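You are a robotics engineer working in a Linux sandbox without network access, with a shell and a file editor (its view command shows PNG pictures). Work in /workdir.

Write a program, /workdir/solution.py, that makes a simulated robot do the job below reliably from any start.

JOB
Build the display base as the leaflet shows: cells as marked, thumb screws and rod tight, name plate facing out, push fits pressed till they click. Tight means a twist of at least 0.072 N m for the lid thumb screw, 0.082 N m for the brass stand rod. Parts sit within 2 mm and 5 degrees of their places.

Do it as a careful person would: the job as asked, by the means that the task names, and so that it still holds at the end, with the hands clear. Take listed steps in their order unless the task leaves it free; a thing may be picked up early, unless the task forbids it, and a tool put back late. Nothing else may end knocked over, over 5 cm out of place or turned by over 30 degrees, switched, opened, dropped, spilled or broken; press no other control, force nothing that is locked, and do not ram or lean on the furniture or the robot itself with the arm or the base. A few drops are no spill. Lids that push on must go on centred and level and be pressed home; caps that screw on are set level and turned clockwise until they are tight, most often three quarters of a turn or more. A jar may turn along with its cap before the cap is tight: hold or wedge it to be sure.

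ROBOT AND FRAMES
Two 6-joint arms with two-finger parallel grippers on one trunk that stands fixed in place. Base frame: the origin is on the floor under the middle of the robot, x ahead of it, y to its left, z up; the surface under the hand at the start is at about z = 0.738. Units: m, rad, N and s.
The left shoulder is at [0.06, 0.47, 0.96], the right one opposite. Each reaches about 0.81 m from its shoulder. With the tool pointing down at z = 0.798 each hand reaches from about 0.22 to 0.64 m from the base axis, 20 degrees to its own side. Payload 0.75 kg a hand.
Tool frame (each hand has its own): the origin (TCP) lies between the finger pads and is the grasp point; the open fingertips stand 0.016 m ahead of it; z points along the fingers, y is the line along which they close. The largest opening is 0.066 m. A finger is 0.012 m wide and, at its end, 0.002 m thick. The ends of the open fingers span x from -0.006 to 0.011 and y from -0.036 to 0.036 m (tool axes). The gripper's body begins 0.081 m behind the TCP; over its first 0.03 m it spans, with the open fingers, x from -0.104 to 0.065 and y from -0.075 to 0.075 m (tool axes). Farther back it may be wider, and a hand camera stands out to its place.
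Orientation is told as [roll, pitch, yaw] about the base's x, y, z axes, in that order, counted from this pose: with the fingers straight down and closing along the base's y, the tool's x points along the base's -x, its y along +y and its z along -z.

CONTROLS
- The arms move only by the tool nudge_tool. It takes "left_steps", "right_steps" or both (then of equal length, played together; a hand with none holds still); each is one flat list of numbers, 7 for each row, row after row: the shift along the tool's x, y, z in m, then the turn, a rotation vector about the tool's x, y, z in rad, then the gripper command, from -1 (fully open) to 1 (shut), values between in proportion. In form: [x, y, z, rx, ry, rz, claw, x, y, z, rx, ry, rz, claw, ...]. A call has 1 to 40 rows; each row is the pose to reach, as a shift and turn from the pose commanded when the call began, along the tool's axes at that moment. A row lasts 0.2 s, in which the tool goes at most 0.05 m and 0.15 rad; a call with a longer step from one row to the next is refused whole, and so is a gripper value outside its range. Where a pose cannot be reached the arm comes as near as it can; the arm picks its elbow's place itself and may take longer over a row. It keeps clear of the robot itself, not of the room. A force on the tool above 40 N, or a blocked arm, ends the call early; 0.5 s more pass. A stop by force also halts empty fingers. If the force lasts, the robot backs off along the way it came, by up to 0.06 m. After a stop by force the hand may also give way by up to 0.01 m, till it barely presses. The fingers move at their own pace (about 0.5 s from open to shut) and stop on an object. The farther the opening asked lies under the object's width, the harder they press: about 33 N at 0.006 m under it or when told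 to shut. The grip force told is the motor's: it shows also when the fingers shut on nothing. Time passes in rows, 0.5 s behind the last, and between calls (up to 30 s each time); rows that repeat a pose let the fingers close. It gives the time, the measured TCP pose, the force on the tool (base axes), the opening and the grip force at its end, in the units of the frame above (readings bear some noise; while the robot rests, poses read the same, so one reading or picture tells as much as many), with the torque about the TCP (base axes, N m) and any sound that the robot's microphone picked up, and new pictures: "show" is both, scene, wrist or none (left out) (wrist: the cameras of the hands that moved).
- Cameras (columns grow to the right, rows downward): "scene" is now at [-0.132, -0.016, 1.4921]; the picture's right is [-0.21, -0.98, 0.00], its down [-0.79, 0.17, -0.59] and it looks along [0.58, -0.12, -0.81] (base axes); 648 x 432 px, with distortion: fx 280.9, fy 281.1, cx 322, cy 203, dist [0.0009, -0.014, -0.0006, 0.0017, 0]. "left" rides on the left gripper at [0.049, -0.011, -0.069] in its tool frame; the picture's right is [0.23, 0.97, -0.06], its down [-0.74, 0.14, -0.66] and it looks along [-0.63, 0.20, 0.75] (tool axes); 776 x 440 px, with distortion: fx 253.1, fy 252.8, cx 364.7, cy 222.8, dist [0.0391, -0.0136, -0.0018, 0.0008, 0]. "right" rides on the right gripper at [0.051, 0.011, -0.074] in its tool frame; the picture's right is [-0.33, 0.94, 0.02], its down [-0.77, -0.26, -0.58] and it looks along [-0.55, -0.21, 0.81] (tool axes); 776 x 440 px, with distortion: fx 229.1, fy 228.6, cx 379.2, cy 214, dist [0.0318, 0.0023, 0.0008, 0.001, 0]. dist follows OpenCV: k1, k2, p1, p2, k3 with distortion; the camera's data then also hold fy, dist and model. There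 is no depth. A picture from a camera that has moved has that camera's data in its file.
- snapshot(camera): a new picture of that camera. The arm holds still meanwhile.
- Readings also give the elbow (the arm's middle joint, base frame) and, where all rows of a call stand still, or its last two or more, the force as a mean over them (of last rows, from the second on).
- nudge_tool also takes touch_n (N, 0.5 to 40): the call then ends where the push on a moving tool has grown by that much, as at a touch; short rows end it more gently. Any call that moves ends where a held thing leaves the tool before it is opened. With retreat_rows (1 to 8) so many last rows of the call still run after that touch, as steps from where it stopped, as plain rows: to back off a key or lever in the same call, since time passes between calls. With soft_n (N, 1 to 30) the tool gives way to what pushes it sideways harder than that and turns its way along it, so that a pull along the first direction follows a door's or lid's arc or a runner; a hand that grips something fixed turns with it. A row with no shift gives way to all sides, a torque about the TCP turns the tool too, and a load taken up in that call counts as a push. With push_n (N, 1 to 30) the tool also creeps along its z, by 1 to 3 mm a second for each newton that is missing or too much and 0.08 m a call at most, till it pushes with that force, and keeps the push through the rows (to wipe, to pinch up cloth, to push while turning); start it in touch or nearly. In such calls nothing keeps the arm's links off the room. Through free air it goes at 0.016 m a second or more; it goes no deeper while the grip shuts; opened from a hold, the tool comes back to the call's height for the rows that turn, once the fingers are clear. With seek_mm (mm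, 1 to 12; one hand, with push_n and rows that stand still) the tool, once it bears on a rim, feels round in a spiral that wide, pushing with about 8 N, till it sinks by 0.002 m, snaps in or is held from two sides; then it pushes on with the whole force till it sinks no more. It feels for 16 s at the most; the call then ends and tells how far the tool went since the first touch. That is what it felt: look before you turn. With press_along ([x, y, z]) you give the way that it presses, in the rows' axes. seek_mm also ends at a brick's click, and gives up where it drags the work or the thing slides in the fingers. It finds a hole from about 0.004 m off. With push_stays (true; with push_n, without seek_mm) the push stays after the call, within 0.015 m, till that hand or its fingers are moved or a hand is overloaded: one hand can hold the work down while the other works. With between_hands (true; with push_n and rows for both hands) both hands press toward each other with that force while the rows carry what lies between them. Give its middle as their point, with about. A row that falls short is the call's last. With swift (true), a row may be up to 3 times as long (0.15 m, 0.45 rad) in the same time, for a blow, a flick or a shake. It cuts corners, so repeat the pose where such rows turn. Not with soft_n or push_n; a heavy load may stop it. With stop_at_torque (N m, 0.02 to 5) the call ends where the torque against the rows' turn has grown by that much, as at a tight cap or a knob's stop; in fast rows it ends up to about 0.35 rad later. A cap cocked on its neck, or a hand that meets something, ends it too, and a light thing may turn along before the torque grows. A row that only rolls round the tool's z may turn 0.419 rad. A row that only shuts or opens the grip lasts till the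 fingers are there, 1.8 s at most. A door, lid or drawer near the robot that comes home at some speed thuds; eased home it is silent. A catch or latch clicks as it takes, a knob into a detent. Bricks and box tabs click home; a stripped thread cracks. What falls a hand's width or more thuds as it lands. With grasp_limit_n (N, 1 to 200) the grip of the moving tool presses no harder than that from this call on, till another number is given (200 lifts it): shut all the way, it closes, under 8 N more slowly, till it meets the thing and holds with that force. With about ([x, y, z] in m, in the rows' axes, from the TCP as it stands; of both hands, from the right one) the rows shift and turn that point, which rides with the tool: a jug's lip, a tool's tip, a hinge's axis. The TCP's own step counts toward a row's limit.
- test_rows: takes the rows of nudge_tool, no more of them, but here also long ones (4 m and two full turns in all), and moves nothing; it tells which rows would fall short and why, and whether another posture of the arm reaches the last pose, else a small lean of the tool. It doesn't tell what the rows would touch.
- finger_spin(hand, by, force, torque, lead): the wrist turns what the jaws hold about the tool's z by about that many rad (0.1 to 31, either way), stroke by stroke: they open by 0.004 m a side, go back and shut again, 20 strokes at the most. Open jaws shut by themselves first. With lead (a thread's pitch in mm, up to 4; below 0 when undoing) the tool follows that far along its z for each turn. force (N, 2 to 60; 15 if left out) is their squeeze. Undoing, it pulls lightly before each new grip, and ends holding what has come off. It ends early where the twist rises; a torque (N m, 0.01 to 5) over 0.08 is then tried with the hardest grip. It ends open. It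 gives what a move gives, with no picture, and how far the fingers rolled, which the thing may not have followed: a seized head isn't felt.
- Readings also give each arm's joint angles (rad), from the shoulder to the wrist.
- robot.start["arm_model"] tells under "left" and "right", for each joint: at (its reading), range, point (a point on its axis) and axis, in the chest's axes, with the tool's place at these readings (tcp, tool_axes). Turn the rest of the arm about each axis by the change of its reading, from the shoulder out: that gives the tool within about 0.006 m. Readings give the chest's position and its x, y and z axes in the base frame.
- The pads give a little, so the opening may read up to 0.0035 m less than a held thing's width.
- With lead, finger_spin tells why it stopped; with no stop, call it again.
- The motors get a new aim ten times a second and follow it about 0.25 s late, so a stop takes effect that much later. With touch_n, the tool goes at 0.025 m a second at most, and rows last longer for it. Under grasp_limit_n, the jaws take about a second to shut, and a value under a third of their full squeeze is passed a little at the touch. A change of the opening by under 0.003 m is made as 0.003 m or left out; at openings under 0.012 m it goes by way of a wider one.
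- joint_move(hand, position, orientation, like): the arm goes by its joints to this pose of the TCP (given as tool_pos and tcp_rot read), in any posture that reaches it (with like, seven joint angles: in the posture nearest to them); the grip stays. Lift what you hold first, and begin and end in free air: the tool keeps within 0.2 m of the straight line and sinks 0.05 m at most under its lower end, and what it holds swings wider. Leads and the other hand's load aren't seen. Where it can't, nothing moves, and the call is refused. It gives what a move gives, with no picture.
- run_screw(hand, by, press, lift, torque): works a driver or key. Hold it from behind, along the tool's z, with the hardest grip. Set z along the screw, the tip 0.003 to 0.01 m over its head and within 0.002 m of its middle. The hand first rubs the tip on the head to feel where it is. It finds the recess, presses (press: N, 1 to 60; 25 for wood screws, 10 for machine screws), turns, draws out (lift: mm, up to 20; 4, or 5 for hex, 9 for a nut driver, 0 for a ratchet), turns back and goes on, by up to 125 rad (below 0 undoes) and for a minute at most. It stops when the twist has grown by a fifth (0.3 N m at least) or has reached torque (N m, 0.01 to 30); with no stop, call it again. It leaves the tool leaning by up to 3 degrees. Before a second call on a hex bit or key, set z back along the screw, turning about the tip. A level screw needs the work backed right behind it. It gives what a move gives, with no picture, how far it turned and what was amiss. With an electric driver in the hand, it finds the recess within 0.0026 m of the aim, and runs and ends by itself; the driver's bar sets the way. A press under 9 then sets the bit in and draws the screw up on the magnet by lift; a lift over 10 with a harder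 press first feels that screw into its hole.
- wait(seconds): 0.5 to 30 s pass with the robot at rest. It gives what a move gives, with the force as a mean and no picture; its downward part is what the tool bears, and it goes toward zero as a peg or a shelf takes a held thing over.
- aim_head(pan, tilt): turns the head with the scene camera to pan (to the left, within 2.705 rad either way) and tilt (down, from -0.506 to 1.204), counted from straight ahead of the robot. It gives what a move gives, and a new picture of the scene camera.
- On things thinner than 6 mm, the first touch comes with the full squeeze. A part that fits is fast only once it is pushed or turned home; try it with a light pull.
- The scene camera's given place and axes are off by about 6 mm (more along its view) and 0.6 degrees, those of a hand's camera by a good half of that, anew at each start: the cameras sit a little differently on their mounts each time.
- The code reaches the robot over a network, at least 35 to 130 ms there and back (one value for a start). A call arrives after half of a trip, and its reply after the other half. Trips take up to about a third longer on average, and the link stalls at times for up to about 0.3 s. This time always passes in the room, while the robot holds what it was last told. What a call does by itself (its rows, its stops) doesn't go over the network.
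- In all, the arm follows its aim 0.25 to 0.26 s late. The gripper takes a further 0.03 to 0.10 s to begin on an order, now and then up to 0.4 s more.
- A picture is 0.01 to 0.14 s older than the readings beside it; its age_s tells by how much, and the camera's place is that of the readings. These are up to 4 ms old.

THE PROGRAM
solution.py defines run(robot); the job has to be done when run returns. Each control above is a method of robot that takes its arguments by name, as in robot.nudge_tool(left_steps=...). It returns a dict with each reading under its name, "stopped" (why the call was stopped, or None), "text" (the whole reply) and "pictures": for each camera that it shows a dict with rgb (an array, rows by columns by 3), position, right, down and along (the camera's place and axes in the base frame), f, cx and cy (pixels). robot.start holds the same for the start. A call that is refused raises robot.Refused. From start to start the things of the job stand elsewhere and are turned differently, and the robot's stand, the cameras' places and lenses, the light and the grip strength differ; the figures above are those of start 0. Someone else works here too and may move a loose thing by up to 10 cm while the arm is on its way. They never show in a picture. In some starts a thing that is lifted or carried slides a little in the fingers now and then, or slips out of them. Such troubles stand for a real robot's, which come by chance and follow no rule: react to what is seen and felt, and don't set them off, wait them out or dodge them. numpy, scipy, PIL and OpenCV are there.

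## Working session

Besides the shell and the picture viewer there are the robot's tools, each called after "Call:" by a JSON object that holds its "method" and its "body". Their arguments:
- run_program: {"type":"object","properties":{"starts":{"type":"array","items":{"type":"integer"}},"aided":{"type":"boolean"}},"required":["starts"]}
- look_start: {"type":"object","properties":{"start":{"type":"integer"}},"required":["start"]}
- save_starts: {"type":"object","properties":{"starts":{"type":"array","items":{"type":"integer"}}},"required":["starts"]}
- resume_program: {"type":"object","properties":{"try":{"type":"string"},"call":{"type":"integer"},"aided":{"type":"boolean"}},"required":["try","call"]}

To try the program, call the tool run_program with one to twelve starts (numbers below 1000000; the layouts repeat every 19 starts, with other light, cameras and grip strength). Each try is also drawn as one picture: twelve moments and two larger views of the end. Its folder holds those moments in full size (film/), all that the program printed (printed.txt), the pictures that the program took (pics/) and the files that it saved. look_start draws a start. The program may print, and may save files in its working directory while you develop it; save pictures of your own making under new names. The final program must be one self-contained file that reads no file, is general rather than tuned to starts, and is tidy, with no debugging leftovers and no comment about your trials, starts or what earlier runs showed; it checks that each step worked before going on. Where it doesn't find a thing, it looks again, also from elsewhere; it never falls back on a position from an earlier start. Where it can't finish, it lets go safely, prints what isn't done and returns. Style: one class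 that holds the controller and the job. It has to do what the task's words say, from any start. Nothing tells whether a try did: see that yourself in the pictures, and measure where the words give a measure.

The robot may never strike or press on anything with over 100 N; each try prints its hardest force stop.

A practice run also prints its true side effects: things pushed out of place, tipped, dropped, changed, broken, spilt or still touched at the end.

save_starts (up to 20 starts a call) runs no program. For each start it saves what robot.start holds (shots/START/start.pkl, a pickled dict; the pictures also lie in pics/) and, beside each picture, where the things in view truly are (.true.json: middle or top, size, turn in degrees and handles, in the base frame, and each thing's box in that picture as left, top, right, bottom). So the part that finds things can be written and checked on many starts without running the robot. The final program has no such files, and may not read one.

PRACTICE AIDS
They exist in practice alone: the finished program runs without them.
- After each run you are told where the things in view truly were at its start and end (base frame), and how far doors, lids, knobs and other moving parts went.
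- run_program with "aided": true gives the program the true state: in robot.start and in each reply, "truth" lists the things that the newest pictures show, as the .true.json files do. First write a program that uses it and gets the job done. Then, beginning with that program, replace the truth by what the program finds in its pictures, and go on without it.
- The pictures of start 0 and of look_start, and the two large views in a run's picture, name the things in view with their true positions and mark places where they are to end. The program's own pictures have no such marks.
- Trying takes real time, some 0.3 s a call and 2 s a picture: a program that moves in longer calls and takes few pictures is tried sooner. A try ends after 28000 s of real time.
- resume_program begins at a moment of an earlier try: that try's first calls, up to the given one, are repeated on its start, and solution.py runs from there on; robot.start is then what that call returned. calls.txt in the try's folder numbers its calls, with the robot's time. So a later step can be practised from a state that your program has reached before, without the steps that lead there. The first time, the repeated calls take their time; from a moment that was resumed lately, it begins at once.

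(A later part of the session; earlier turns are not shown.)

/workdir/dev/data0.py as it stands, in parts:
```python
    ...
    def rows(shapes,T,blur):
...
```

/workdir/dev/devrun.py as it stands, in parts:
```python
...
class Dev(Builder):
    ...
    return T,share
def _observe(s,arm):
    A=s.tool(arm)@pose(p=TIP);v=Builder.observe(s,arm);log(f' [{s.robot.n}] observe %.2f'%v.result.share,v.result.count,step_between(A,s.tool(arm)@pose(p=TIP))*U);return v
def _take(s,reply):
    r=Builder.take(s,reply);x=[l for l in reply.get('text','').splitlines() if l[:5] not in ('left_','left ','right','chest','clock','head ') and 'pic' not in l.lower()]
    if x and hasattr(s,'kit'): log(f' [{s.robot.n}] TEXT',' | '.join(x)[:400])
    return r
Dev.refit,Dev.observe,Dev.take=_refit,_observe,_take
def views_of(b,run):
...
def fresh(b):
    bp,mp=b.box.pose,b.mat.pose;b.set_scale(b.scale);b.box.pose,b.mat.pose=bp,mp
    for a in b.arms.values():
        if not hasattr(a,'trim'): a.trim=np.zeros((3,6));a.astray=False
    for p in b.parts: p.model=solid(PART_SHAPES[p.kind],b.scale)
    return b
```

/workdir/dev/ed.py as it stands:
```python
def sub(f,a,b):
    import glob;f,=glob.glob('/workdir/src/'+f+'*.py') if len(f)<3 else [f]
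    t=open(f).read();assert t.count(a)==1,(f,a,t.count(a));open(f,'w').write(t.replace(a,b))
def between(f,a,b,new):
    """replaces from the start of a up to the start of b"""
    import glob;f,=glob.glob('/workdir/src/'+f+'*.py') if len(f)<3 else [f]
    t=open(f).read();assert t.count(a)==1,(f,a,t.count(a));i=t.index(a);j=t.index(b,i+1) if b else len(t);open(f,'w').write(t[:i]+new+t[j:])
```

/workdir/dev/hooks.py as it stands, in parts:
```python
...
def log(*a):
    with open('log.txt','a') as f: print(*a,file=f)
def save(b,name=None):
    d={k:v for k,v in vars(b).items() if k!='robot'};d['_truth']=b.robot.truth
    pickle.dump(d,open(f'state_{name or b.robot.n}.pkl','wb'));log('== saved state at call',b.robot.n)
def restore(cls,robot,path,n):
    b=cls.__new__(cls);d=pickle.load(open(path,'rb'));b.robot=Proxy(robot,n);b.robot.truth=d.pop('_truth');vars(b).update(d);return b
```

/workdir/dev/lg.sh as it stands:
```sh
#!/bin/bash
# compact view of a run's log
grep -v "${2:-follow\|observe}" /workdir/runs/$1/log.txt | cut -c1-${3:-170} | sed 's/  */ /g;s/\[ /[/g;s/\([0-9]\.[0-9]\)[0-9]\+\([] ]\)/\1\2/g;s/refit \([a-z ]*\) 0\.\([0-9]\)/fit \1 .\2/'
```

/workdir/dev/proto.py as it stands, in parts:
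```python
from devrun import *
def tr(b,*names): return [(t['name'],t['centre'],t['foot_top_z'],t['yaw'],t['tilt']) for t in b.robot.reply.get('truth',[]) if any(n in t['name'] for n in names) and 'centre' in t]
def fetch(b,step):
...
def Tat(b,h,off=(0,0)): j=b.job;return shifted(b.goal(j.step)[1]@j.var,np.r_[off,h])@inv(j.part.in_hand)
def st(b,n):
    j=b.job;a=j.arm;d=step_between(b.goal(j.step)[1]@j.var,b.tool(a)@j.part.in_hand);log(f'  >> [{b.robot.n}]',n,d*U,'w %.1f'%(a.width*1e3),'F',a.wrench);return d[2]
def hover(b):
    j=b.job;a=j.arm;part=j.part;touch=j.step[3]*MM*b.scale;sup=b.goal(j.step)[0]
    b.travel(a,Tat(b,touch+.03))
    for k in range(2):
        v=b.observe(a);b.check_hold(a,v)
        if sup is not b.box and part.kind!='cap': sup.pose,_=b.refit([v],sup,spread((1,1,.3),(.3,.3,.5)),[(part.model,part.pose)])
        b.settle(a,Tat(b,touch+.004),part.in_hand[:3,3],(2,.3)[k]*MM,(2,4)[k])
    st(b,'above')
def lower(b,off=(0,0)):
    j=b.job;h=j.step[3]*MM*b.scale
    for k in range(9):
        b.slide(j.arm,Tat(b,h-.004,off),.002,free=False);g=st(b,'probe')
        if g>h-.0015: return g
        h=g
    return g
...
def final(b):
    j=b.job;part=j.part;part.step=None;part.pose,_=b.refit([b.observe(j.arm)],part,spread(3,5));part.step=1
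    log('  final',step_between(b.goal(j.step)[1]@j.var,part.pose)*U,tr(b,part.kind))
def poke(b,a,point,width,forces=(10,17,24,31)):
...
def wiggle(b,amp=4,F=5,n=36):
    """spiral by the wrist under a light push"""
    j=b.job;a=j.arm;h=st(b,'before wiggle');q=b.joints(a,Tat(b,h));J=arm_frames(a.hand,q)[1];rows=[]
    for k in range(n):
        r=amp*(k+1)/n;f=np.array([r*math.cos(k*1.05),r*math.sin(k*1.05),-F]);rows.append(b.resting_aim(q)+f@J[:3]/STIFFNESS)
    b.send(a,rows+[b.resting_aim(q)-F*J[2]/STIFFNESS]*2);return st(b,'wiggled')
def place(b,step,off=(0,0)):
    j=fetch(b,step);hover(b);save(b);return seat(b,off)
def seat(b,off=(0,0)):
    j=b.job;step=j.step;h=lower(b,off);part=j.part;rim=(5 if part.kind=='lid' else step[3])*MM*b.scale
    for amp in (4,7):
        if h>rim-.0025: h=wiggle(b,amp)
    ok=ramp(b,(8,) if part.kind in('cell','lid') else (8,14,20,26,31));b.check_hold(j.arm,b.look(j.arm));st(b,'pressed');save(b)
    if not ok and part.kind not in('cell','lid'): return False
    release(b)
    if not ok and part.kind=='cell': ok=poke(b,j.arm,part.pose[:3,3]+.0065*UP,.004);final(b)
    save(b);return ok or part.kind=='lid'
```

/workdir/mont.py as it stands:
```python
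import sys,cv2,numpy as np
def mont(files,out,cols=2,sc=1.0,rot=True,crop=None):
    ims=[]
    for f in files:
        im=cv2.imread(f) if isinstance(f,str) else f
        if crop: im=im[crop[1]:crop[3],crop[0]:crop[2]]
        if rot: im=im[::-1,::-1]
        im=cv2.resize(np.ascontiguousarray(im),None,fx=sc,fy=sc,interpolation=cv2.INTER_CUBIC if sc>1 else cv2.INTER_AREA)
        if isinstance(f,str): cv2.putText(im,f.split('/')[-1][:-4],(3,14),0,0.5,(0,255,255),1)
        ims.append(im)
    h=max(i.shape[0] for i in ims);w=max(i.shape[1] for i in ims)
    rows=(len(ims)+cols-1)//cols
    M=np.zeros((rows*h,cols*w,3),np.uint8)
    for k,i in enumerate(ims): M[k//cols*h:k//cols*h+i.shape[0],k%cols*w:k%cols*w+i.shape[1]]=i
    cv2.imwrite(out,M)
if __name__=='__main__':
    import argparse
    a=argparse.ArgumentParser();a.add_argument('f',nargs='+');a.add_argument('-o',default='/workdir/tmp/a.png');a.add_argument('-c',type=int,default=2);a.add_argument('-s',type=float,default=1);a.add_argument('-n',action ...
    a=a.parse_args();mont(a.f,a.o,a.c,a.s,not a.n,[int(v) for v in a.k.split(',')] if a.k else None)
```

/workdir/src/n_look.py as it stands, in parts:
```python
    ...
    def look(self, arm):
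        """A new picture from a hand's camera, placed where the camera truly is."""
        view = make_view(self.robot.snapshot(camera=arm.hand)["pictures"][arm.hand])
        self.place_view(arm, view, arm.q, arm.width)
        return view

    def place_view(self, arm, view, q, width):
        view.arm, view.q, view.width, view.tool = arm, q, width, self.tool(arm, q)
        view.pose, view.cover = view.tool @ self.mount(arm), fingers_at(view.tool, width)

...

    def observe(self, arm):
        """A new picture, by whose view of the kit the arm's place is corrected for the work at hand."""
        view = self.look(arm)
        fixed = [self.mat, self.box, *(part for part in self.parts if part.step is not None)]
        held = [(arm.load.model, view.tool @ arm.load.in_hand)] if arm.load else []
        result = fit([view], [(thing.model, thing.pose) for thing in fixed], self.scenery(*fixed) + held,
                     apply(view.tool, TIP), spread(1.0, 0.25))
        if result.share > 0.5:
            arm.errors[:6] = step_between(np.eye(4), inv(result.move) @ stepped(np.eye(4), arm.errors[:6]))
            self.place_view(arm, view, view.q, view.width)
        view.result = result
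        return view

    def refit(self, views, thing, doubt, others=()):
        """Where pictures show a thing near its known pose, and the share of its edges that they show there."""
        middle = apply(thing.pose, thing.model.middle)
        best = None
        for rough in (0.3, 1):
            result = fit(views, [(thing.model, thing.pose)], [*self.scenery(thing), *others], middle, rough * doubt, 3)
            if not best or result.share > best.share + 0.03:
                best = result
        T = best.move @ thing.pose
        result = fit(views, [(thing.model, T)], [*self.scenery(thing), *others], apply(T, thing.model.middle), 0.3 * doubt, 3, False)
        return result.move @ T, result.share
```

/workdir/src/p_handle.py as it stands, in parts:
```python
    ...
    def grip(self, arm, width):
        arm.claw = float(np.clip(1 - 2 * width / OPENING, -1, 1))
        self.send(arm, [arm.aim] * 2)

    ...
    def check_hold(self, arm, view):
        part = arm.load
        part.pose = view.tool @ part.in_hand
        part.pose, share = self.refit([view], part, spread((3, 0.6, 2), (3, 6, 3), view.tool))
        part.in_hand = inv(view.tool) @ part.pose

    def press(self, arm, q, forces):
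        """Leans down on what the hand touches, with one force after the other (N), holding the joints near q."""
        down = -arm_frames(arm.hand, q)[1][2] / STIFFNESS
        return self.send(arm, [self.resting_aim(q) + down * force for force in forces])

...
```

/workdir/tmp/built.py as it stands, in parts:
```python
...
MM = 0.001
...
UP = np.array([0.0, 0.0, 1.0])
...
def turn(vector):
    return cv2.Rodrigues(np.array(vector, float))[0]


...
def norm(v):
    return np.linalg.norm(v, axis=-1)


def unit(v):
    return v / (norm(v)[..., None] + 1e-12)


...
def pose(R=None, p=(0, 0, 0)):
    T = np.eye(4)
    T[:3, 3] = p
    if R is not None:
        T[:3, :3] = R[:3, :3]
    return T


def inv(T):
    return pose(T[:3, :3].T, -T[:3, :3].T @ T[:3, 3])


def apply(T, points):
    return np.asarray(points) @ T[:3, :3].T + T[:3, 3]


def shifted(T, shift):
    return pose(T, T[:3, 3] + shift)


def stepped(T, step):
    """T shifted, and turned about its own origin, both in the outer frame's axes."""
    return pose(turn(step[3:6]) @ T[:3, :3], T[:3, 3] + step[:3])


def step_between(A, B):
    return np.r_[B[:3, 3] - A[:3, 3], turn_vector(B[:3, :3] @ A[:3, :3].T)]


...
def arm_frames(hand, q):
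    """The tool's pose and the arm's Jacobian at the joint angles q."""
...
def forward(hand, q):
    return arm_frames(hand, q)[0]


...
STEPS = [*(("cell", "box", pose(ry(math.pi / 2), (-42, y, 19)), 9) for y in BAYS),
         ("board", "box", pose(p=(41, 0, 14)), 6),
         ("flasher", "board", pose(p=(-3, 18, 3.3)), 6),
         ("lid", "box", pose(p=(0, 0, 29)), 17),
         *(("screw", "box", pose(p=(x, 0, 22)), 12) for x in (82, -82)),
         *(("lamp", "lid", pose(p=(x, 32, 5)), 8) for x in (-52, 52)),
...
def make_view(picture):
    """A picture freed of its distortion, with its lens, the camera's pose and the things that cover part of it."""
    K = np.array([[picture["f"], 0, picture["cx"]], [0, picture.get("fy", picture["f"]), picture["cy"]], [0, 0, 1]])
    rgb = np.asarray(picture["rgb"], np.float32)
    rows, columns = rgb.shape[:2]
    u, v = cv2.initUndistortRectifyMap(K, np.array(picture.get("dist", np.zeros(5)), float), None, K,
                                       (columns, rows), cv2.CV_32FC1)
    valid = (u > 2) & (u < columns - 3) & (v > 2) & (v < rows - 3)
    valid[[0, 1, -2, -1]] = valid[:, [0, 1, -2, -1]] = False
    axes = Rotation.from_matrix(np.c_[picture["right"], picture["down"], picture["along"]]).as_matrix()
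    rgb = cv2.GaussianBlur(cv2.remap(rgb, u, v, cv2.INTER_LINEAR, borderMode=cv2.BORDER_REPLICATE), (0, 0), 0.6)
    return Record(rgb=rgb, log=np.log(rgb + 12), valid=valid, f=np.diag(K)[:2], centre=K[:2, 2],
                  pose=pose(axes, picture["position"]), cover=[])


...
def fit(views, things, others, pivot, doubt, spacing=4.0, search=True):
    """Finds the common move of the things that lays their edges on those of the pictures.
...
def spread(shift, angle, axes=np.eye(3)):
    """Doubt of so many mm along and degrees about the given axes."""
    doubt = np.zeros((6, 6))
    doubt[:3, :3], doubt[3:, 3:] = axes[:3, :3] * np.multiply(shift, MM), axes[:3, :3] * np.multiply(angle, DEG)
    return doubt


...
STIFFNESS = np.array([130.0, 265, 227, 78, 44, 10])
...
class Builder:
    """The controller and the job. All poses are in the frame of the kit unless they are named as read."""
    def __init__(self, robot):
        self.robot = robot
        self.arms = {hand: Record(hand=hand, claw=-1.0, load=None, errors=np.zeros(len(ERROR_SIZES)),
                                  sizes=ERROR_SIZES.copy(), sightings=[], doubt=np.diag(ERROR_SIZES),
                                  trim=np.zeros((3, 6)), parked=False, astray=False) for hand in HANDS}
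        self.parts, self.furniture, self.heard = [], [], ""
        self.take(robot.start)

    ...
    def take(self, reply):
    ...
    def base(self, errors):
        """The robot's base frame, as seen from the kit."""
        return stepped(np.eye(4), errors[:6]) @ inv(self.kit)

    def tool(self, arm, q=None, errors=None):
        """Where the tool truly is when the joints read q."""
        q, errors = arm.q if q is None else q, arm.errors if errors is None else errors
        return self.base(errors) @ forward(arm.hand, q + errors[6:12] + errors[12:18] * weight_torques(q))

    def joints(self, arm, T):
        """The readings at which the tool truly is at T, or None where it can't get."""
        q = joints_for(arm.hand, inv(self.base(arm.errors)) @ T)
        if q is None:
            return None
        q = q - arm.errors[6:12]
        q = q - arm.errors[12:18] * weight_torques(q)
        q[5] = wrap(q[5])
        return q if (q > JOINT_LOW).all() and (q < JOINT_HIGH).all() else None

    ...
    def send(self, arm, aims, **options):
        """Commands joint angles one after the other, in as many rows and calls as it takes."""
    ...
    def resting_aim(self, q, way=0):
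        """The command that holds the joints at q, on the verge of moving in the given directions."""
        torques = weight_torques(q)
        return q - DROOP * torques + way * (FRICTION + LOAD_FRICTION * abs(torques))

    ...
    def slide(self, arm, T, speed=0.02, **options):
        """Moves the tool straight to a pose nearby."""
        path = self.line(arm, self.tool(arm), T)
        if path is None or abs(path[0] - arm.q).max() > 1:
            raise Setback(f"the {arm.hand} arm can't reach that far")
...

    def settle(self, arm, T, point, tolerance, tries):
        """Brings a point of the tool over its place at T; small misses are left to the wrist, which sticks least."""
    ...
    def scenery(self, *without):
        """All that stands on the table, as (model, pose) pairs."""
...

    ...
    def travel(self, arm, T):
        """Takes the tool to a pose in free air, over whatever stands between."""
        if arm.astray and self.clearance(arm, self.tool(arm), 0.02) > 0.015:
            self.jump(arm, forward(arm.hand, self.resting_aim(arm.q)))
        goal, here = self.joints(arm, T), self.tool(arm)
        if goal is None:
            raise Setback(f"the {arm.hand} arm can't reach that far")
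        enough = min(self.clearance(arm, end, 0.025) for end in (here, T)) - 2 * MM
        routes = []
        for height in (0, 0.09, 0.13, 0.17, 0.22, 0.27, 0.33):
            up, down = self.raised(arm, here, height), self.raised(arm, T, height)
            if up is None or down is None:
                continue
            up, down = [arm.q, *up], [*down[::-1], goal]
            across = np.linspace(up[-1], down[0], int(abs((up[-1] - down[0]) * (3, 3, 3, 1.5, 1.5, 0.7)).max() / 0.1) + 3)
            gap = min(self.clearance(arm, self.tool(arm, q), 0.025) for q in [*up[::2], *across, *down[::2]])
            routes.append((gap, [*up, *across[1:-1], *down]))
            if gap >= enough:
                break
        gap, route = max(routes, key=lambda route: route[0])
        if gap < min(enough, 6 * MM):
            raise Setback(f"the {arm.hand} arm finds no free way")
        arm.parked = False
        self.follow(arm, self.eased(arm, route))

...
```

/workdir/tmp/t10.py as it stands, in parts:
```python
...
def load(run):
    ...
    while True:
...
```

```bash
cd /workdir && PYTHONPATH=dev python - <<'E'
from ed import *
between('n','    def observe(self, arm):',None,'''    def observe(self, arm):
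        """A new picture, which also tells where the mat and the box have slid and how high the hand truly is."""
        view = self.look(arm)
        loose = [part for part in self.parts if part.step is None and part is not arm.load]
        self.track(view, [self.mat], loose, 2, 0.4)
        if norm(view.tool[:2, 3] - self.box.pose[:2, 3]) < 0.22:
            view.shows_box = self.track(view, [self.box, *(part for part in self.parts if part.step is not None)], [], 4, 2)
        return view

    def track(self, view, group, riders, shift, angle):
        """Follows things that slide on their base; what else the picture shows to be amiss is put down to the arm."""
        arm, pivot = view.arm, view.tool[:3, 3] * (1, 1, 0) + 0.02 * UP
        held = [(arm.load.model, view.tool @ arm.load.in_hand)] if arm.load else []
        result = self.match([view], group, pivot, spread((shift, shift, 1.5), (0.4, 0.4, angle)), held)
        if result.share < 0.55 or result.count < 60:
            return False
        slid = stepped(pose(p=pivot), step_between(pose(p=pivot), result.move @ pose(p=pivot)) * (1, 1, 0, 0, 0, 1)) @ pose(p=-pivot)
        for thing in (*group, *riders):
            thing.pose = slid @ thing.pose
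        arm.fix = slid @ inv(result.move) @ arm.fix
        self.place_view(arm, view, view.q, view.width)
        return True

    def match(self, views, group, pivot, doubt, others=()):
        """The best fit for things that move as one, sought close to where they were and then more widely."""
        things, others = [(thing.model, thing.pose) for thing in group], [*self.scenery(*group), *others]
        best = None
        for rough in (0.3, 1):
            result = fit(views, things, others, pivot, rough * doubt, 3)
            if not best or result.share > best.share + 0.03:
                best = result
        result = fit(views, [(model, best.move @ T) for model, T in things], others, apply(best.move, pivot), 0.3 * doubt, 3, False)
        result.move = result.move @ best.move
        return result

    def refit(self, views, thing, doubt, others=()):
        """Where pictures show a thing near its known pose, and the share of its edges that they show there."""
        result = self.match(views, [thing], apply(thing.pose, thing.model.middle), doubt, others)
        return result.move @ thing.pose, result.share
''')
sub('m','''        return self.base(errors) @ forward(''','''        return arm.fix @ self.base(errors) @ forward(''')
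sub('m','''inv(self.base(arm.errors)) @ T)
        if q is None''','''inv(arm.fix @ self.base(arm.errors)) @ T)
        if q is None''')
sub('m','trim=np.zeros((3, 6)),','fix=np.eye(4), trim=np.zeros((3, 6)),')
sub('m','''        goal, here = self.joints(arm, T), self.tool(arm)
''','''        if norm(self.tool(arm)[:3, 3] - T[:3, 3]) > 0.1:
            arm.fix = np.eye(4)
        goal, here = self.joints(arm, T), self.tool(arm)
''')
sub('d','cover=[])','cover=[], shows_box=False)')
f='/workdir/dev/devrun.py'
between(f,'def _observe','def _take','''def _track(s,view,group,*a):
    P=group[0].pose;A=view.tool;ok=Builder.track(s,view,group,*a);r=s._res;log(f' [{s.robot.n}] observe',group[0].kind,'%.2f'%r.share,r.count,(step_between(P,group[0].pose)*U)[[0,1,5]],(step_between(A,view.tool)*U)[2:5]);return ok
def _match(s,*a): s._res=Builder.match(s,*a);return s._res
''')
sub(f,'Dev.refit,Dev.observe,Dev.take=_refit,_observe,_take','Dev.refit,Dev.track,Dev.take,Dev.match=_refit,_track,_take,_match')
sub(f,"    for p in b.parts: p.model","        if not hasattr(a,'fix'): a.fix=np.eye(4)\n    for p in b.parts: p.model")
f='/workdir/dev/proto.py'
sub(f,"rows.append(b.resting_aim(q)+f@J[:3]/STIFFNESS)","rows.append(b.resting_aim(q)+f@J[:3]/STIFFNESS+np.eye(6)[5]*.003*r*math.sin(k*.45)*(j.part.kind=='lid'))")
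sub(f,"for amp in (4,7):","for amp in (2.5,4):")
sub(f,"return [(t['name'],t['centre'],t['foot_top_z'],t['yaw'],t['tilt'])","return [(t['name'],[round(x*1e3) for x in t['centre']+t['foot_top_z']],t['yaw'],t['tilt'])")
sub(f,"tr(b,part.kind))","sorted(tr(b,part.kind),key=lambda t:norm(np.array(t[1][:3])*MM-apply(b.kit@part.pose,part.model.middle)))[:1])")
E
cat > solution.py <<'E'
import sys; sys.path.insert(0,'/workdir/dev')
from proto import *
def run(robot):
    t=time.time();b=fresh(restore(Dev,robot,'/workdir/runs/017_start0/state_175.pkl',175))
    b.observe(b.arms['right'])
    place(b,STEPS[5])
    if b.job.part.pose[2,3]<.030:
        fetch(b,STEPS[6]);hover(b);save(b);h=lower(b)
        for amp in (2.5,4):
            if h>.009: h=wiggle(b,amp)
        lower(b);b.check_hold(b.job.arm,b.observe(b.job.arm));st(b,'in');log(tr(b,'screw'));save(b)
    print('calls',b.robot.n,'time',time.time()-t,b.robot.wall)
E
```

```text
(no output)
```

Call:
{"method": "resume_program", "body": {"try": "017_start0", "call": 175, "aided": true}}

```text
start 0: the program ran to its end; ended at 436 s after 52 calls; force stops 0; side effects: lb screw0 is still touched; picture: runs/018_start0/film.png
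truly, at the start (base frame, m): base lid middle [0.566, -0.283, 0.755], turned 95.0 degrees; name plate middle [0.368, -0.329, 0.758], turned 82.0 degrees; battery cell middle [0.412, 0.286, 0.753], turned 133.0 degrees; battery cell middle [0.491, 0.169, 0.753], turned -112.0 degrees; battery cell middle [0.453, 0.076, 0.754], turned -96.0 degrees; dimmer board middle [0.397, 0.209, 0.77], turned 6.0 degrees; flasher module middle [0.321, 0.22, 0.752], turned -106.0 degrees; lid thumb screw middle [0.426, -0.347, 0.754], turned 75.0 degrees; lid thumb screw middle [0.388, -0.277, 0.754], turned 176.0 degrees; dimmer cap middle [0.36, -0.229, 0.754], turned 39.0 degrees; uplight lamp middle [0.389, -0.205, 0.757], turned 86.0 degrees; uplight lamp middle [0.344, 0.143, 0.757], turned -126.0 degrees; brass stand rod middle [0.516, 0.249, 0.814], turned 124.0 degrees; hull mount middle [0.584, 0.249, 0.76], turned -144.0 degrees; display base box middle [0.488, -0.09, 0.763], turned -86.0 degrees; display base board middle [0.469, -0.091, 0.755], turned -86.0 degrees
truly, at the end (base frame, m): base lid middle [0.485, -0.091, 0.784], turned -90.0 degrees; name plate middle [0.368, -0.328, 0.758], turned 82.0 degrees; battery cell middle [0.412, 0.286, 0.753], turned 133.0 degrees; battery cell middle [0.491, 0.169, 0.754], turned -112.0 degrees; dimmer board middle [0.484, -0.132, 0.776], turned -89.0 degrees; flasher module middle [0.502, -0.129, 0.769], turned -87.0 degrees; lid thumb screw middle [0.484, -0.171, 0.792], turned 163.0 degrees; lid thumb screw middle [0.388, -0.285, 0.755], turned 176.0 degrees; dimmer cap middle [0.36, -0.229, 0.754], turned 39.0 degrees; uplight lamp middle [0.389, -0.204, 0.757], turned 86.0 degrees; uplight lamp middle [0.344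, 0.143, 0.757], turned -126.0 degrees; brass stand rod middle [0.516, 0.249, 0.814], turned 124.0 degrees; hull mount middle [0.584, 0.249, 0.76], turned -144.0 degrees; display base box middle [0.484, -0.092, 0.763], turned -90.0 degrees; display base board middle [0.469, -0.091, 0.755], turned -86.0 degrees; display base leaflet middle [0.773, 0.057, 0.871], turned -90.0 degrees
calls 227 time 218.29836344718933 207.96262764930725
```

```bash
cd /workdir; dev/lg.sh 018_start0 follow
```

```text
 [176] observe mat 0.9 153 [-0.4 0.5 0.1] [0.2 0.0 -0.1]
 [176] observe box 0.8 1117 [1. -3.7 -2.9] [0.0 0.1 0.0]
===== lid right cost 0.0 True [0. 0. 11.2] 0.0 tilt [0, 0] 0s
 [178] observe mat 1.0 48 [0. 0. 0.] [0. 0. 0.]
 [178] observe box 0.0 0 [0. 0. 0.] [0. 0. 0.]
 [178] fit lid .9 [-0.3 0.5 -0.6 0.1 0.1 0.1] at [196.8 66.8 7.9] crop 0 0.1s
 [183] fit lid .9 [0.1 0.1 0.2 0.1 0.0 0. ] at [196.9 66.9 8.1] crop 1 0.2s
 [186] fit lid held .9 [-0.0 0.0 -0.1 -0.2 -0.1 -0. ] at [196.3 68.2 52.2] crop 2 0.1s
width 24.2 25.20560776598119
 [188] observe mat 1.0 80 [0.6 0.3 0.1] [0.2 -0.0 -0.1]
 [188] observe box 0.0 0 [0. 0. 0.] [0. 0. 0.]
 [188] fit lid held .8 [-0.0 0.0 -0.0 0.0 0.0 0.0] at [1.1 -2.8 83.6] crop 3 0.1s
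 [190] observe mat 0.9 54 [0. 0. 0.] [0. 0. 0.]
 [190] observe box 0.0 0 [0. 0. 0.] [0. 0. 0.]
 [190] fit lid held .8 [0.0 -0.0 -0.0 -0. 0.0 0.0] at [1.2 -4.5 56.1] crop 4 0.1s
 >> [194] above [-1. 1.6 19.0 0.3 0.1 0.0] w 24.3 F [4.8 3.9 -1.2 -0.1 0.1 0. ]
== saved state at call 194
 >> [195] probe [0.5 -0.5 12.6 0.0 -0.0 0.0] w 24.3 F [0.8 0.6 0.7 -0.0 0.1 0.0]
 >> [196] probe [-0.9 1.6 8.9 0.3 0.3 0.1] w 24.3 F [0.1 0.8 0.6 -0.0 0.0 0. ]
 >> [197] probe [0.6 -0.4 2.8 0.0 -0.2 0.1] w 24.3 F [-5.6 -5.7 0.6 0.0 -0.1 0.0]
 >> [198] probe [-0.5 0.8 1.5 0.1 -0.0 0.1] w 24.3 F [-4.1 -3. 3.7 -0.2 0.0 -0.0]
 >> [199] 8 [-0.1 0.5 0.3 -0.0 -0.0 0.1] w 24.3 F [2.9 2.8 5.8 -0.1 0.2 0.0]
 [200] fit lid held .8 [0.2 0.0 -0.4 -0.4 -0.2 0.1] at [1.0 -3.0 37.9] crop 5 0.1s
 >> [200] pressed [0.0 0.6 0.8 -0.4 -0.3 0.0] w 24.3 F [2.9 2.8 5.8 -0.1 0.2 0.0]
== saved state at call 200
 [205] observe mat 1.0 100 [-0.0 -0.0 0.0] [0.4 0.0 -0.0]
 [205] observe box 0.9 144 [0.0 0.0 -0.0] [-0.1 -0.0 -0.0]
 [205] fit lid .9 [0.7 -0.9 -1.9 -0.1 -0.5 -0.0] at [0.7 -2.9 37.8] crop 6 0.1s
 final [-0.2 0.6 0.8 -0.4 -0.6 0.1] [('base lid', [485, -91, 784, 775, 793], -90.0, 0)]
== saved state at call 205
===== screw right cost 2.8 True [0. 0. 19.5] 0.0 tilt [36, 52] 6s
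 [207] observe mat 0.9 303 [-0.8 -0.2 -0. ] [0.6 0.1 -0.1]
 [207] fit screw .8 [-1.9 -5.1 -0.2 0.7 -0.2 0.0] at [250.1 -81.6 7.2] crop 7 0.0s
 [211] fit screw .8 [0.0 0.3 -1.3 -1.7 0.5 -0.5] at [250.2 -81.3 5.8] crop 8 0.1s
 [214] fit screw held .9 [-0.0 -0.0 0.9 -0.2 -0.3 0.2] at [248.9 -79.3 51.2] crop 9 0.0s
width 14.0 15.435992352810187
 [216] observe mat 0.9 267 [0.4 -0.1 -0.1] [0.8 0.2 -0.2]
 [216] observe box 0.6 231 [-0.3 0.1 -0.2] [0.6 -0.1 -0. ]
 [216] fit screw held .9 [-0.2 0. -0.1 0.5 1.2 -0.6] at [79.9 -8.3 76.3] crop 10 0.0s
 [218] observe mat 0.9 249 [0.7 0.6 -0.0] [-0.5 0.1 0.0]
 [218] observe box 0.6 337 [0.0 -0.5 0.6] [0.1 0.6 -0.0]
 [218] fit screw held .9 [-0.1 0.0 0.2 -0.0 -0.2 0.0] at [81.3 -8.9 46.9] crop 11 0.0s
 >> [222] above [-0.0 -0.4 13.7 0.5 -0.3 0.0] w 14.0 F [-1.4 -1.4 -0.2 0.0 -0.0 0.0]
== saved state at call 222
 >> [223] probe [-1.1 1.4 12. 0.3 -0.0 0.0] w 14.0 F [-4.7 -5.2 6.3 -0.1 -0.0 -0.0]
 >> [223] before wiggle [-1.1 1.4 12. 0.3 -0.0 0.0] w 14.0 F [-4.7 -5.2 6.3 -0.1 -0.0 -0.0]
 >> [224] wiggled [-0.4 1.1 11.9 0.4 0.4 -0.0] w 14.0 F [1.8 0.5 3.2 0.0 -0.0 0.0]
 >> [224] before wiggle [-0.4 1.1 11.9 0.4 0.4 -0.0] w 14.0 F [1.8 0.5 3.2 0.0 -0.0 0.0]
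 >> [225] wiggled [1.0 0.3 11.8 -0.1 -0.1 -0.1 ] w 14.0 F [-1.9 0.8 6.8 -0.1 0.0 -0.1]
 >> [226] probe [0.6 0.8 11.8 0.0 -0.3 0.2] w 14.0 F [-4.6 -6. 7.8 0.0 0.1 -0.0]
 [227] observe mat 0.9 236 [0.1 -0.0 -0.0] [0.2 -0.5 0.0]
 [227] observe box 0.6 352 [-0.0 0.0 -0.2 ] [-0.1 0.5 -0.1]
 [227] fit screw held .9 [0.1 -0.0 -0.3 0.2 0.1 -0.2] at [81.1 -7.3 45.2] crop 12 0.0s
 >> [227] in [0.6 0.7 12. -0.2 -0.6 0.4] w 14.0 F [-4.6 -6. 7.8 0.0 0.1 -0.0]
[('lid thumb screw', [484, -171, 792, 780, 804], 163.0, 2), ('lid thumb screw', [388, -285, 755, 745, 764], 176.0, 90)]
== saved state at call 227
```

```bash
cd /workdir && ls runs/018_start0/pics | tail -30 | grep png | tr '\n' ' '; python mont.py runs/018_start0/crops/0{04,06,07,08,10,11,12}*.png -c 4 -n
```

```text
212_right.png 213_right.png 216_right.png 221_right.png 224_right.png 226_right.png 229_right.png 239_right.png 244_right.png 247_right.png 251_right.png 254_right.png 256_right.png 258_right.png 268_right.png 
```

View /workdir/tmp/a.png

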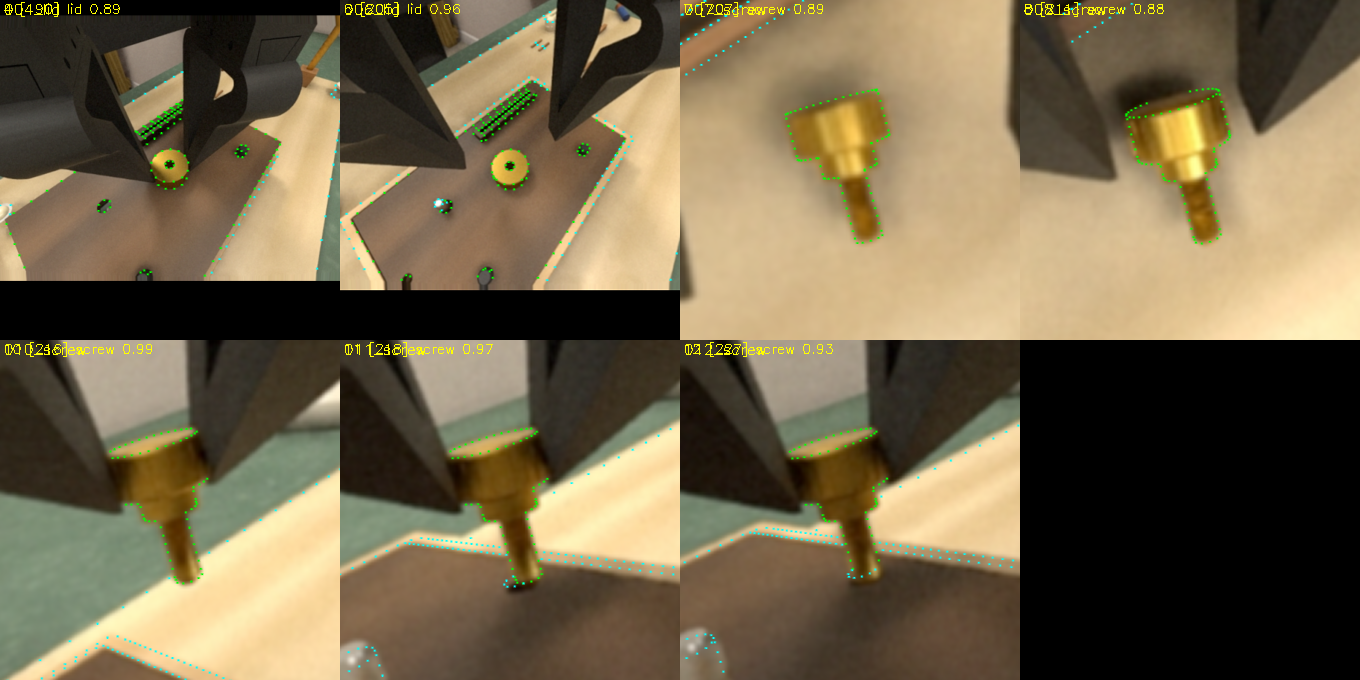

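```bash
cd /workdir && cat >> dev/proto.py <<'E'
def about(T,c,th): return pose(rz(th),c)@pose(p=-c)@T
def sweep(b,a,T,c,way,limit=3.2):
    path=[];q=b.joints(a,T)
    for th in np.arange(.06,limit,.06):
        n=b.joints(a,about(T,c,way*th))
        if n is None or n[2]<.5 or abs(n-q).max()>.5: break
        path.append(n);q=n
    return path
def stroke(b,a,T,c,F=3,limit=3.2):
    path=sweep(b,a,T,c,-1,limit);rows=[];q0=a.q
    for q in path: rows.append(b.resting_aim(q,np.sign(q-q0))-F*arm_frames(a.hand,q)[1][2]/STIFFNESS);q0=q
    r=b.send(a,rows+rows[-1:]);log('stroke',len(path)*.06*57.3,r)
def vertical(b,a,point,j6):
    T=min((pose(rz(y)@POINTING_DOWN,point) for y in np.arange(0,6.28,.05)),key=lambda T:9 if b.joints(a,T) is None else abs(b.joints(a,T)[5]-j6));return T
E
cat > solution.py <<'E'
import sys; sys.path.insert(0,'/workdir/dev')
from proto import *
def run(robot):
    t=time.time();b=fresh(restore(Dev,robot,'/workdir/runs/018_start0/state_227.pkl',227));j=b.job;a=j.arm;part=j.part
    def see(n): b.check_hold(a,b.observe(a));st(b,n);log(tr(b,'screw')[:1],tr(b,'box'))
    c=(b.tool(a)@part.in_hand)[:3,3];log('ranges',[len(sweep(b,a,b.tool(a),c,w))*.06*57.3 for w in (1,-1)])
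    stroke(b,a,b.tool(a),c);see('turned');log(json.dumps([t for t in b.robot.reply['truth'] if 'screw' in t['name']][:1]))
    b.press(a,a.q,[1,0]);b.grip(a,.024);part.pose=b.tool(a)@part.in_hand;a.load=None
    b.slide(a,shifted(b.tool(a),.035*UP),free=False);final(b);save(b)
    if part.pose[2,2]>.99 and b._res.share>.7:
        G=lambda h:vertical(b,a,apply(part.pose,(0,0,(16.2+16.2-3)*MM*b.scale))+h*UP,0)
        b.travel(a,G(.03));final(b);b.settle(a,G(0),TIP*(0,0,1),.5*MM,4)
        for k in range(3):
            r=b.take(b.robot.finger_spin(hand=a.hand,by=6.28,force=30,lead=1.0));log('spin',step_between(G(0),b.tool(a))*U,a.width,a.wrench,r['clock']);final(b)
        a.aim=b.resting_aim(a.q);a.astray=True;save(b)
    print('calls',b.robot.n,'time',time.time()-t,b.robot.wall)
E
```

```text
(no output)
```

Call:
{"method": "resume_program", "body": {"try": "018_start0", "call": 227, "aided": true}}

```text
start 0: the program ran to its end; ended at 531 s after 18 calls; force stops 0; side effects: lb screw0 is still touched; picture: runs/019_start0/film.png
truly, at the start (base frame, m): base lid middle [0.566, -0.283, 0.755], turned 95.0 degrees; name plate middle [0.368, -0.329, 0.758], turned 82.0 degrees; battery cell middle [0.412, 0.286, 0.753], turned 133.0 degrees; battery cell middle [0.491, 0.169, 0.753], turned -112.0 degrees; battery cell middle [0.453, 0.076, 0.754], turned -96.0 degrees; dimmer board middle [0.397, 0.209, 0.77], turned 6.0 degrees; flasher module middle [0.321, 0.22, 0.752], turned -106.0 degrees; lid thumb screw middle [0.426, -0.347, 0.754], turned 75.0 degrees; lid thumb screw middle [0.388, -0.277, 0.754], turned 176.0 degrees; dimmer cap middle [0.36, -0.229, 0.754], turned 39.0 degrees; uplight lamp middle [0.389, -0.205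, 0.757], turned 86.0 degrees; uplight lamp middle [0.344, 0.143, 0.757], turned -126.0 degrees; brass stand rod middle [0.516, 0.249, 0.814], turned 124.0 degrees; hull mount middle [0.584, 0.249, 0.76], turned -144.0 degrees; display base box middle [0.488, -0.09, 0.763], turned -86.0 degrees; display base board middle [0.469, -0.091, 0.755], turned -86.0 degrees
truly, at the end (base frame, m): base lid middle [0.479, -0.088, 0.784], turned -92.0 degrees; name plate middle [0.36, -0.328, 0.748], turned 98.0 degrees; battery cell middle [0.411, 0.29, 0.753], turned 133.0 degrees; battery cell middle [0.491, 0.172, 0.754], turned -113.0 degrees; dimmer board middle [0.477, -0.127, 0.776], turned -91.0 degrees; lid thumb screw middle [0.476, -0.167, 0.782], turned 46.0 degrees; lid thumb screw middle [0.381, -0.284, 0.754], turned 177.0 degrees; dimmer cap middle [0.357, -0.225, 0.754], turned 39.0 degrees; uplight lamp middle [0.386, -0.201, 0.757], turned 86.0 degrees; uplight lamp middle [0.342, 0.147, 0.757], turned -126.0 degrees; brass stand rod middle [0.514, 0.253, 0.814], turned 123.0 degrees; hull mount middle [0.583, 0.252, 0.76], turned -144.0 degrees; display base box middle [0.479, -0.087, 0.763], turned -92.0 degrees; display base board middle [0.466, -0.087, 0.755], turned -87.0 degrees; display base leaflet middle [0.773, 0.057, 0.871], turned -90.0 degrees
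calls 245 time 274.58462858200073 271.44979596138
```

```bash
cd /workdir; dev/lg.sh 019_start0 'observe mat' 500
```

```text
ranges [51.56999999999999, 41.2]
stroke 41.2 None
 [229] observe box 0.7 290 [-1.0 -0.2 -0.5] [1.1 -0.1 -0.7]
 [229] fit screw held .9 [0.1 0. -0.2 -0.1 -0.3 0.1] at [82.0 -7.5 40.7] crop 0 0.0s
 >> [229] turned [2.6 1.2 7.5 -1.3 -1.8 -40.1 ] w 14.0 F [-6.3 -7.2 1.4 0.0 -0.1 0.0]
[('lid thumb screw', [485, -171, 786, 774, 798], 121.0, 2)] [('display base box', [484, -92, 763, 747, 780], -90.0, 0)]
[{"name": "lid thumb screw", "centre": [0.485, -0.171, 0.7], "size": [0.016, 0.016, 0.0], "yaw": 121.0, "tilt": 2, "foot_top_z": [0.774, 0.7]}]
 [232] follow r 6 to [74.3 -8.2 95. ] miss [0.6 0.2 0.4 -0.0 -0.0 0.1] F [8.4 9.4 -2.4]
 [233] observe box 0.5 211 [1.2 0.9 -0.3] [0.9 -0.0 -0.0]
 [233] fit screw .9 [-2.0 -1.1 -3. 0.7 1.7 -0.0] at [80.7 -7.9 37.6] crop 1 0.0s
 final [-0.1 0.4 4.4 -1.3 0.1 -39.6] [('lid thumb screw', [485, -172, 783, 772, 795], 121.0, 0)]
== saved state at call 233
 [234] follow r 24 to [81.4 -7.5 84.7] miss [0.4 0.1 0.1 0.0 -0.2 0.0] F [0.8 1.3 2. ]
 [235] observe box 0.8 547 [0. -0.3 0.8] [0.3 -0.1 -0.3]
 [235] fit screw .8 [1.1 0.8 0.4 5.1 -4.6 0.0] at [81.8 -7.1 38.0] crop 2 0.0s
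 final [1.7 1.5 4.9 5.2 -2.5 -40.3] [('lid thumb screw', [485, -172, 783, 772, 795], 121.0, 0)]
 [236] follow r 6 to [80. -9.0 54.6 ] miss [-0.6 -0.7 -0.3 0.0 0.2 -0.0] F [0. 0.3 2. ]
 [237] follow r 1 to [80.1 -8.4 54.4] miss [-0.5 -0.1 -0.1 -0.0 0.1 -0.0] F [4.8 2.8 -0.3]
 [238] follow r 1 to [80.1 -8.5 54.3] miss [-0.5 -0.2 -0.1 -0.0 0.1 -0.0] F [4.3 2.7 -0.5]
 [239] follow r 1 to [81.4 -7.6 54.3] miss [0.8 0.7 0.0 0.1 -0.2 -0.0] F [2. 2.1 -1.6]
 [240] TEXT fingers rolled: 6.2 | strokes: 5
spin [0.1 2.7 -4.9 -0.0 0.3 -58.3 ] 0.0 [4.1 3.2 0.9 -0.0 0.0 0.0] 524.9
 [241] observe box 0.7 277 [0.0 -1.1 -0.4] [0.5 -1.0 -0.3]
 [241] fit screw .8 [-0.9 -1.3 -1.6 -1.7 1.4 -0.0] at [81.0 -8.2 36.4] crop 3 0.0s
 final [0.6 1.7 3.2 3.1 -1.7 -40.0] [('lid thumb screw', [483, -171, 783, 771, 794], 122.0, 0)]
 [242] TEXT fingers rolled: 0.0 | strokes: 0 | stopped: the jaws are shut, and hold nothing
spin [8.2 8.8 -2.4 -0.4 -0.2 -58.7 ] 0.0 [4.2 -0.2 0.6 -0.0 0. 0.0] 527.9
 [243] observe box 0.7 187 [-3.9 -3.6 -2.0] [1.1 -0.3 -0.7]
 [243] fit screw .8 [-1.0 -3.3 -0.5 -1. 1.4 0.0] at [76.1 -14.8 35.8] crop 4 0.0s
 final [-0.3 1.4 2.6 1.6 -0.7 -38.3] [('lid thumb screw', [476, -167, 782, 771, 794], 46.0, 0)]
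 [244] TEXT fingers rolled: 0.0 | strokes: 0 | stopped: the jaws are shut, and hold nothing
spin [12.4 14.6 -1.5 0.4 -0.1 -58.5] 0.0 [4.8 0.6 0.5 -0.0 0.0 0.0] 530.5
 [245] observe box 0.7 187 [0.0 0.2 -0.0] [0.6 -0.1 -0.2]
 [245] fit screw .8 [0.1 -0.0 -0.4 0.4 0.6 0.0] at [76.3 -14.8 35.4] crop 5 0.0s
 final [-0.3 1.4 2.2 1.8 -0. -38.1] [('lid thumb screw', [476, -167, 782, 771, 794], 46.0, 0)]
== saved state at call 245
```

```bash
cd /workdir && grep -l . runs/019_start0/pics/*true.json 2>/dev/null | head -3; cat >> dev/proto.py <<'E'
def lean(b,a,poses,forces):
    rows=[];q0=a.q
    for T,f in zip(poses,forces):
        q=b.joints(a,T);rows.append(b.resting_aim(q,np.sign(q-q0)*(abs(q-q0)>.002)*bool(rows))+np.array(f)@arm_frames(a.hand,q)[1][:3]/STIFFNESS);q0=q
    return b.send(a,rows+rows[-1:])
def tilted(b,h,off,way,ang):
    T=Tat(b,h,off);c=(T@b.job.part.in_hand)[:3,3];return pose(turn(ang*np.cross(UP,way)),c)@pose(p=-c)@T
def trial(b,mode,off):
    j=b.job;a=j.arm;part=j.part;rim=j.step[3]*MM*b.scale;log('TRIAL',mode,off*1e3)
    b.slide(a,shifted(b.tool(a),(rim+.004-st(b,'start'))*UP),.005,free=False);b.check_hold(a,b.observe(a));tip=part.in_hand[:3,3]
    if mode=='seek':
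        b.settle(a,Tat(b,rim+.002,off),tip,.7*MM,2);b.slide(a,Tat(b,rim-.002,off),.002,free=False);st(b,'land')
        J=arm_frames(a.hand,a.q)[1];d=unit(J[:3]@(-J[2]/STIFFNESS));d=unit(d-UP);log('dir',d)
        b.send(a,[a.aim]*5,push_n=5,seek_mm=3,press_along=(forward(a.hand,a.aim)[:3,:3].T@d).tolist());h=st(b,'RESULT');return h
    way=unit(b.tool(a)[:3,1]*(1,1,0))
    if mode=='radial': way=np.cross(UP,way)
    way*=np.sign(way@(b.box.pose[:3,3]*-1));ang=12*DEG;o=off-.003*way[:2]
    b.settle(a,tilted(b,rim+.003,o,way,ang),tip,.7*MM,2);T=tilted(b,rim-.001,o,way,ang);b.slide(a,T,.002,free=False);log('way',way);st(b,'land')
    T=tilted(b,rim,off,way,ang);lean(b,a,[T]*8,[way*f-4*UP for f in np.linspace(0,3.5,8)]);st(b,'dragged')
    lean(b,a,[tilted(b,rim-.001,off,way,x) for x in np.linspace(ang,0,8)]+[Tat(b,rim-.002,off)]*4,[way*3-4*UP]*8+[way*f-4*UP for f in (2,1,0,0)]);return st(b,'RESULT')
E
cat > solution.py <<'E'
import sys; sys.path.insert(0,'/workdir/dev')
from proto import *
def run(robot):
    t=time.time();b=fresh(restore(Dev,robot,'/workdir/runs/018_start0/state_227.pkl',227));R=np.random.default_rng(0)
    for mode in ['side']*4+['radial']*3+['seek']*2:
        trial(b,mode,R.normal(size=2)*.5*MM);log('t',time.time()-t)
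    print('calls',b.robot.n,'time',time.time()-t,b.robot.wall)
E
```

```text
(no output)
```

Call:
{"method": "resume_program", "body": {"try": "018_start0", "call": 227, "aided": true}}

```text
start 0: the program ran to its end; ended at 563 s after 56 calls; force stops 0; side effects: lb screw0 is still touched; picture: runs/020_start0/film.png
truly, at the start (base frame, m): base lid middle [0.566, -0.283, 0.755], turned 95.0 degrees; name plate middle [0.368, -0.329, 0.758], turned 82.0 degrees; battery cell middle [0.412, 0.286, 0.753], turned 133.0 degrees; battery cell middle [0.491, 0.169, 0.753], turned -112.0 degrees; battery cell middle [0.453, 0.076, 0.754], turned -96.0 degrees; dimmer board middle [0.397, 0.209, 0.77], turned 6.0 degrees; flasher module middle [0.321, 0.22, 0.752], turned -106.0 degrees; lid thumb screw middle [0.426, -0.347, 0.754], turned 75.0 degrees; lid thumb screw middle [0.388, -0.277, 0.754], turned 176.0 degrees; dimmer cap middle [0.36, -0.229, 0.754], turned 39.0 degrees; uplight lamp middle [0.389, -0.205, 0.757], turned 86.0 degrees; uplight lamp middle [0.344, 0.143, 0.757], turned -126.0 degrees; brass stand rod middle [0.516, 0.249, 0.814], turned 124.0 degrees; hull mount middle [0.584, 0.249, 0.76], turned -144.0 degrees; display base box middle [0.488, -0.09, 0.763], turned -86.0 degrees; display base board middle [0.469, -0.091, 0.755], turned -86.0 degrees
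truly, at the end (base frame, m): base lid middle [0.484, -0.091, 0.784], turned -90.0 degrees; name plate middle [0.368, -0.328, 0.758], turned 82.0 degrees; battery cell middle [0.412, 0.286, 0.753], turned 133.0 degrees; battery cell middle [0.491, 0.17, 0.754], turned -112.0 degrees; dimmer board middle [0.485, -0.131, 0.776], turned -89.0 degrees; lid thumb screw middle [0.469, -0.164, 0.789], turned 167.0 degrees; lid thumb screw middle [0.387, -0.289, 0.754], turned 176.0 degrees; dimmer cap middle [0.36, -0.229, 0.754], turned 39.0 degrees; uplight lamp middle [0.389, -0.204, 0.757], turned 86.0 degrees; uplight lamp middle [0.344, 0.143, 0.757], turned -126.0 degrees; brass stand rod middle [0.516, 0.25, 0.814], turned 124.0 degrees; hull mount middle [0.584, 0.249, 0.76], turned -144.0 degrees; display base box middle [0.484, -0.091, 0.763], turned -90.0 degrees; display base board middle [0.469, -0.091, 0.755], turned -86.0 degrees; display base leaflet middle [0.773, 0.057, 0.871], turned -90.0 degrees
calls 283 time 393.2257356643677 389.22645330429077
```

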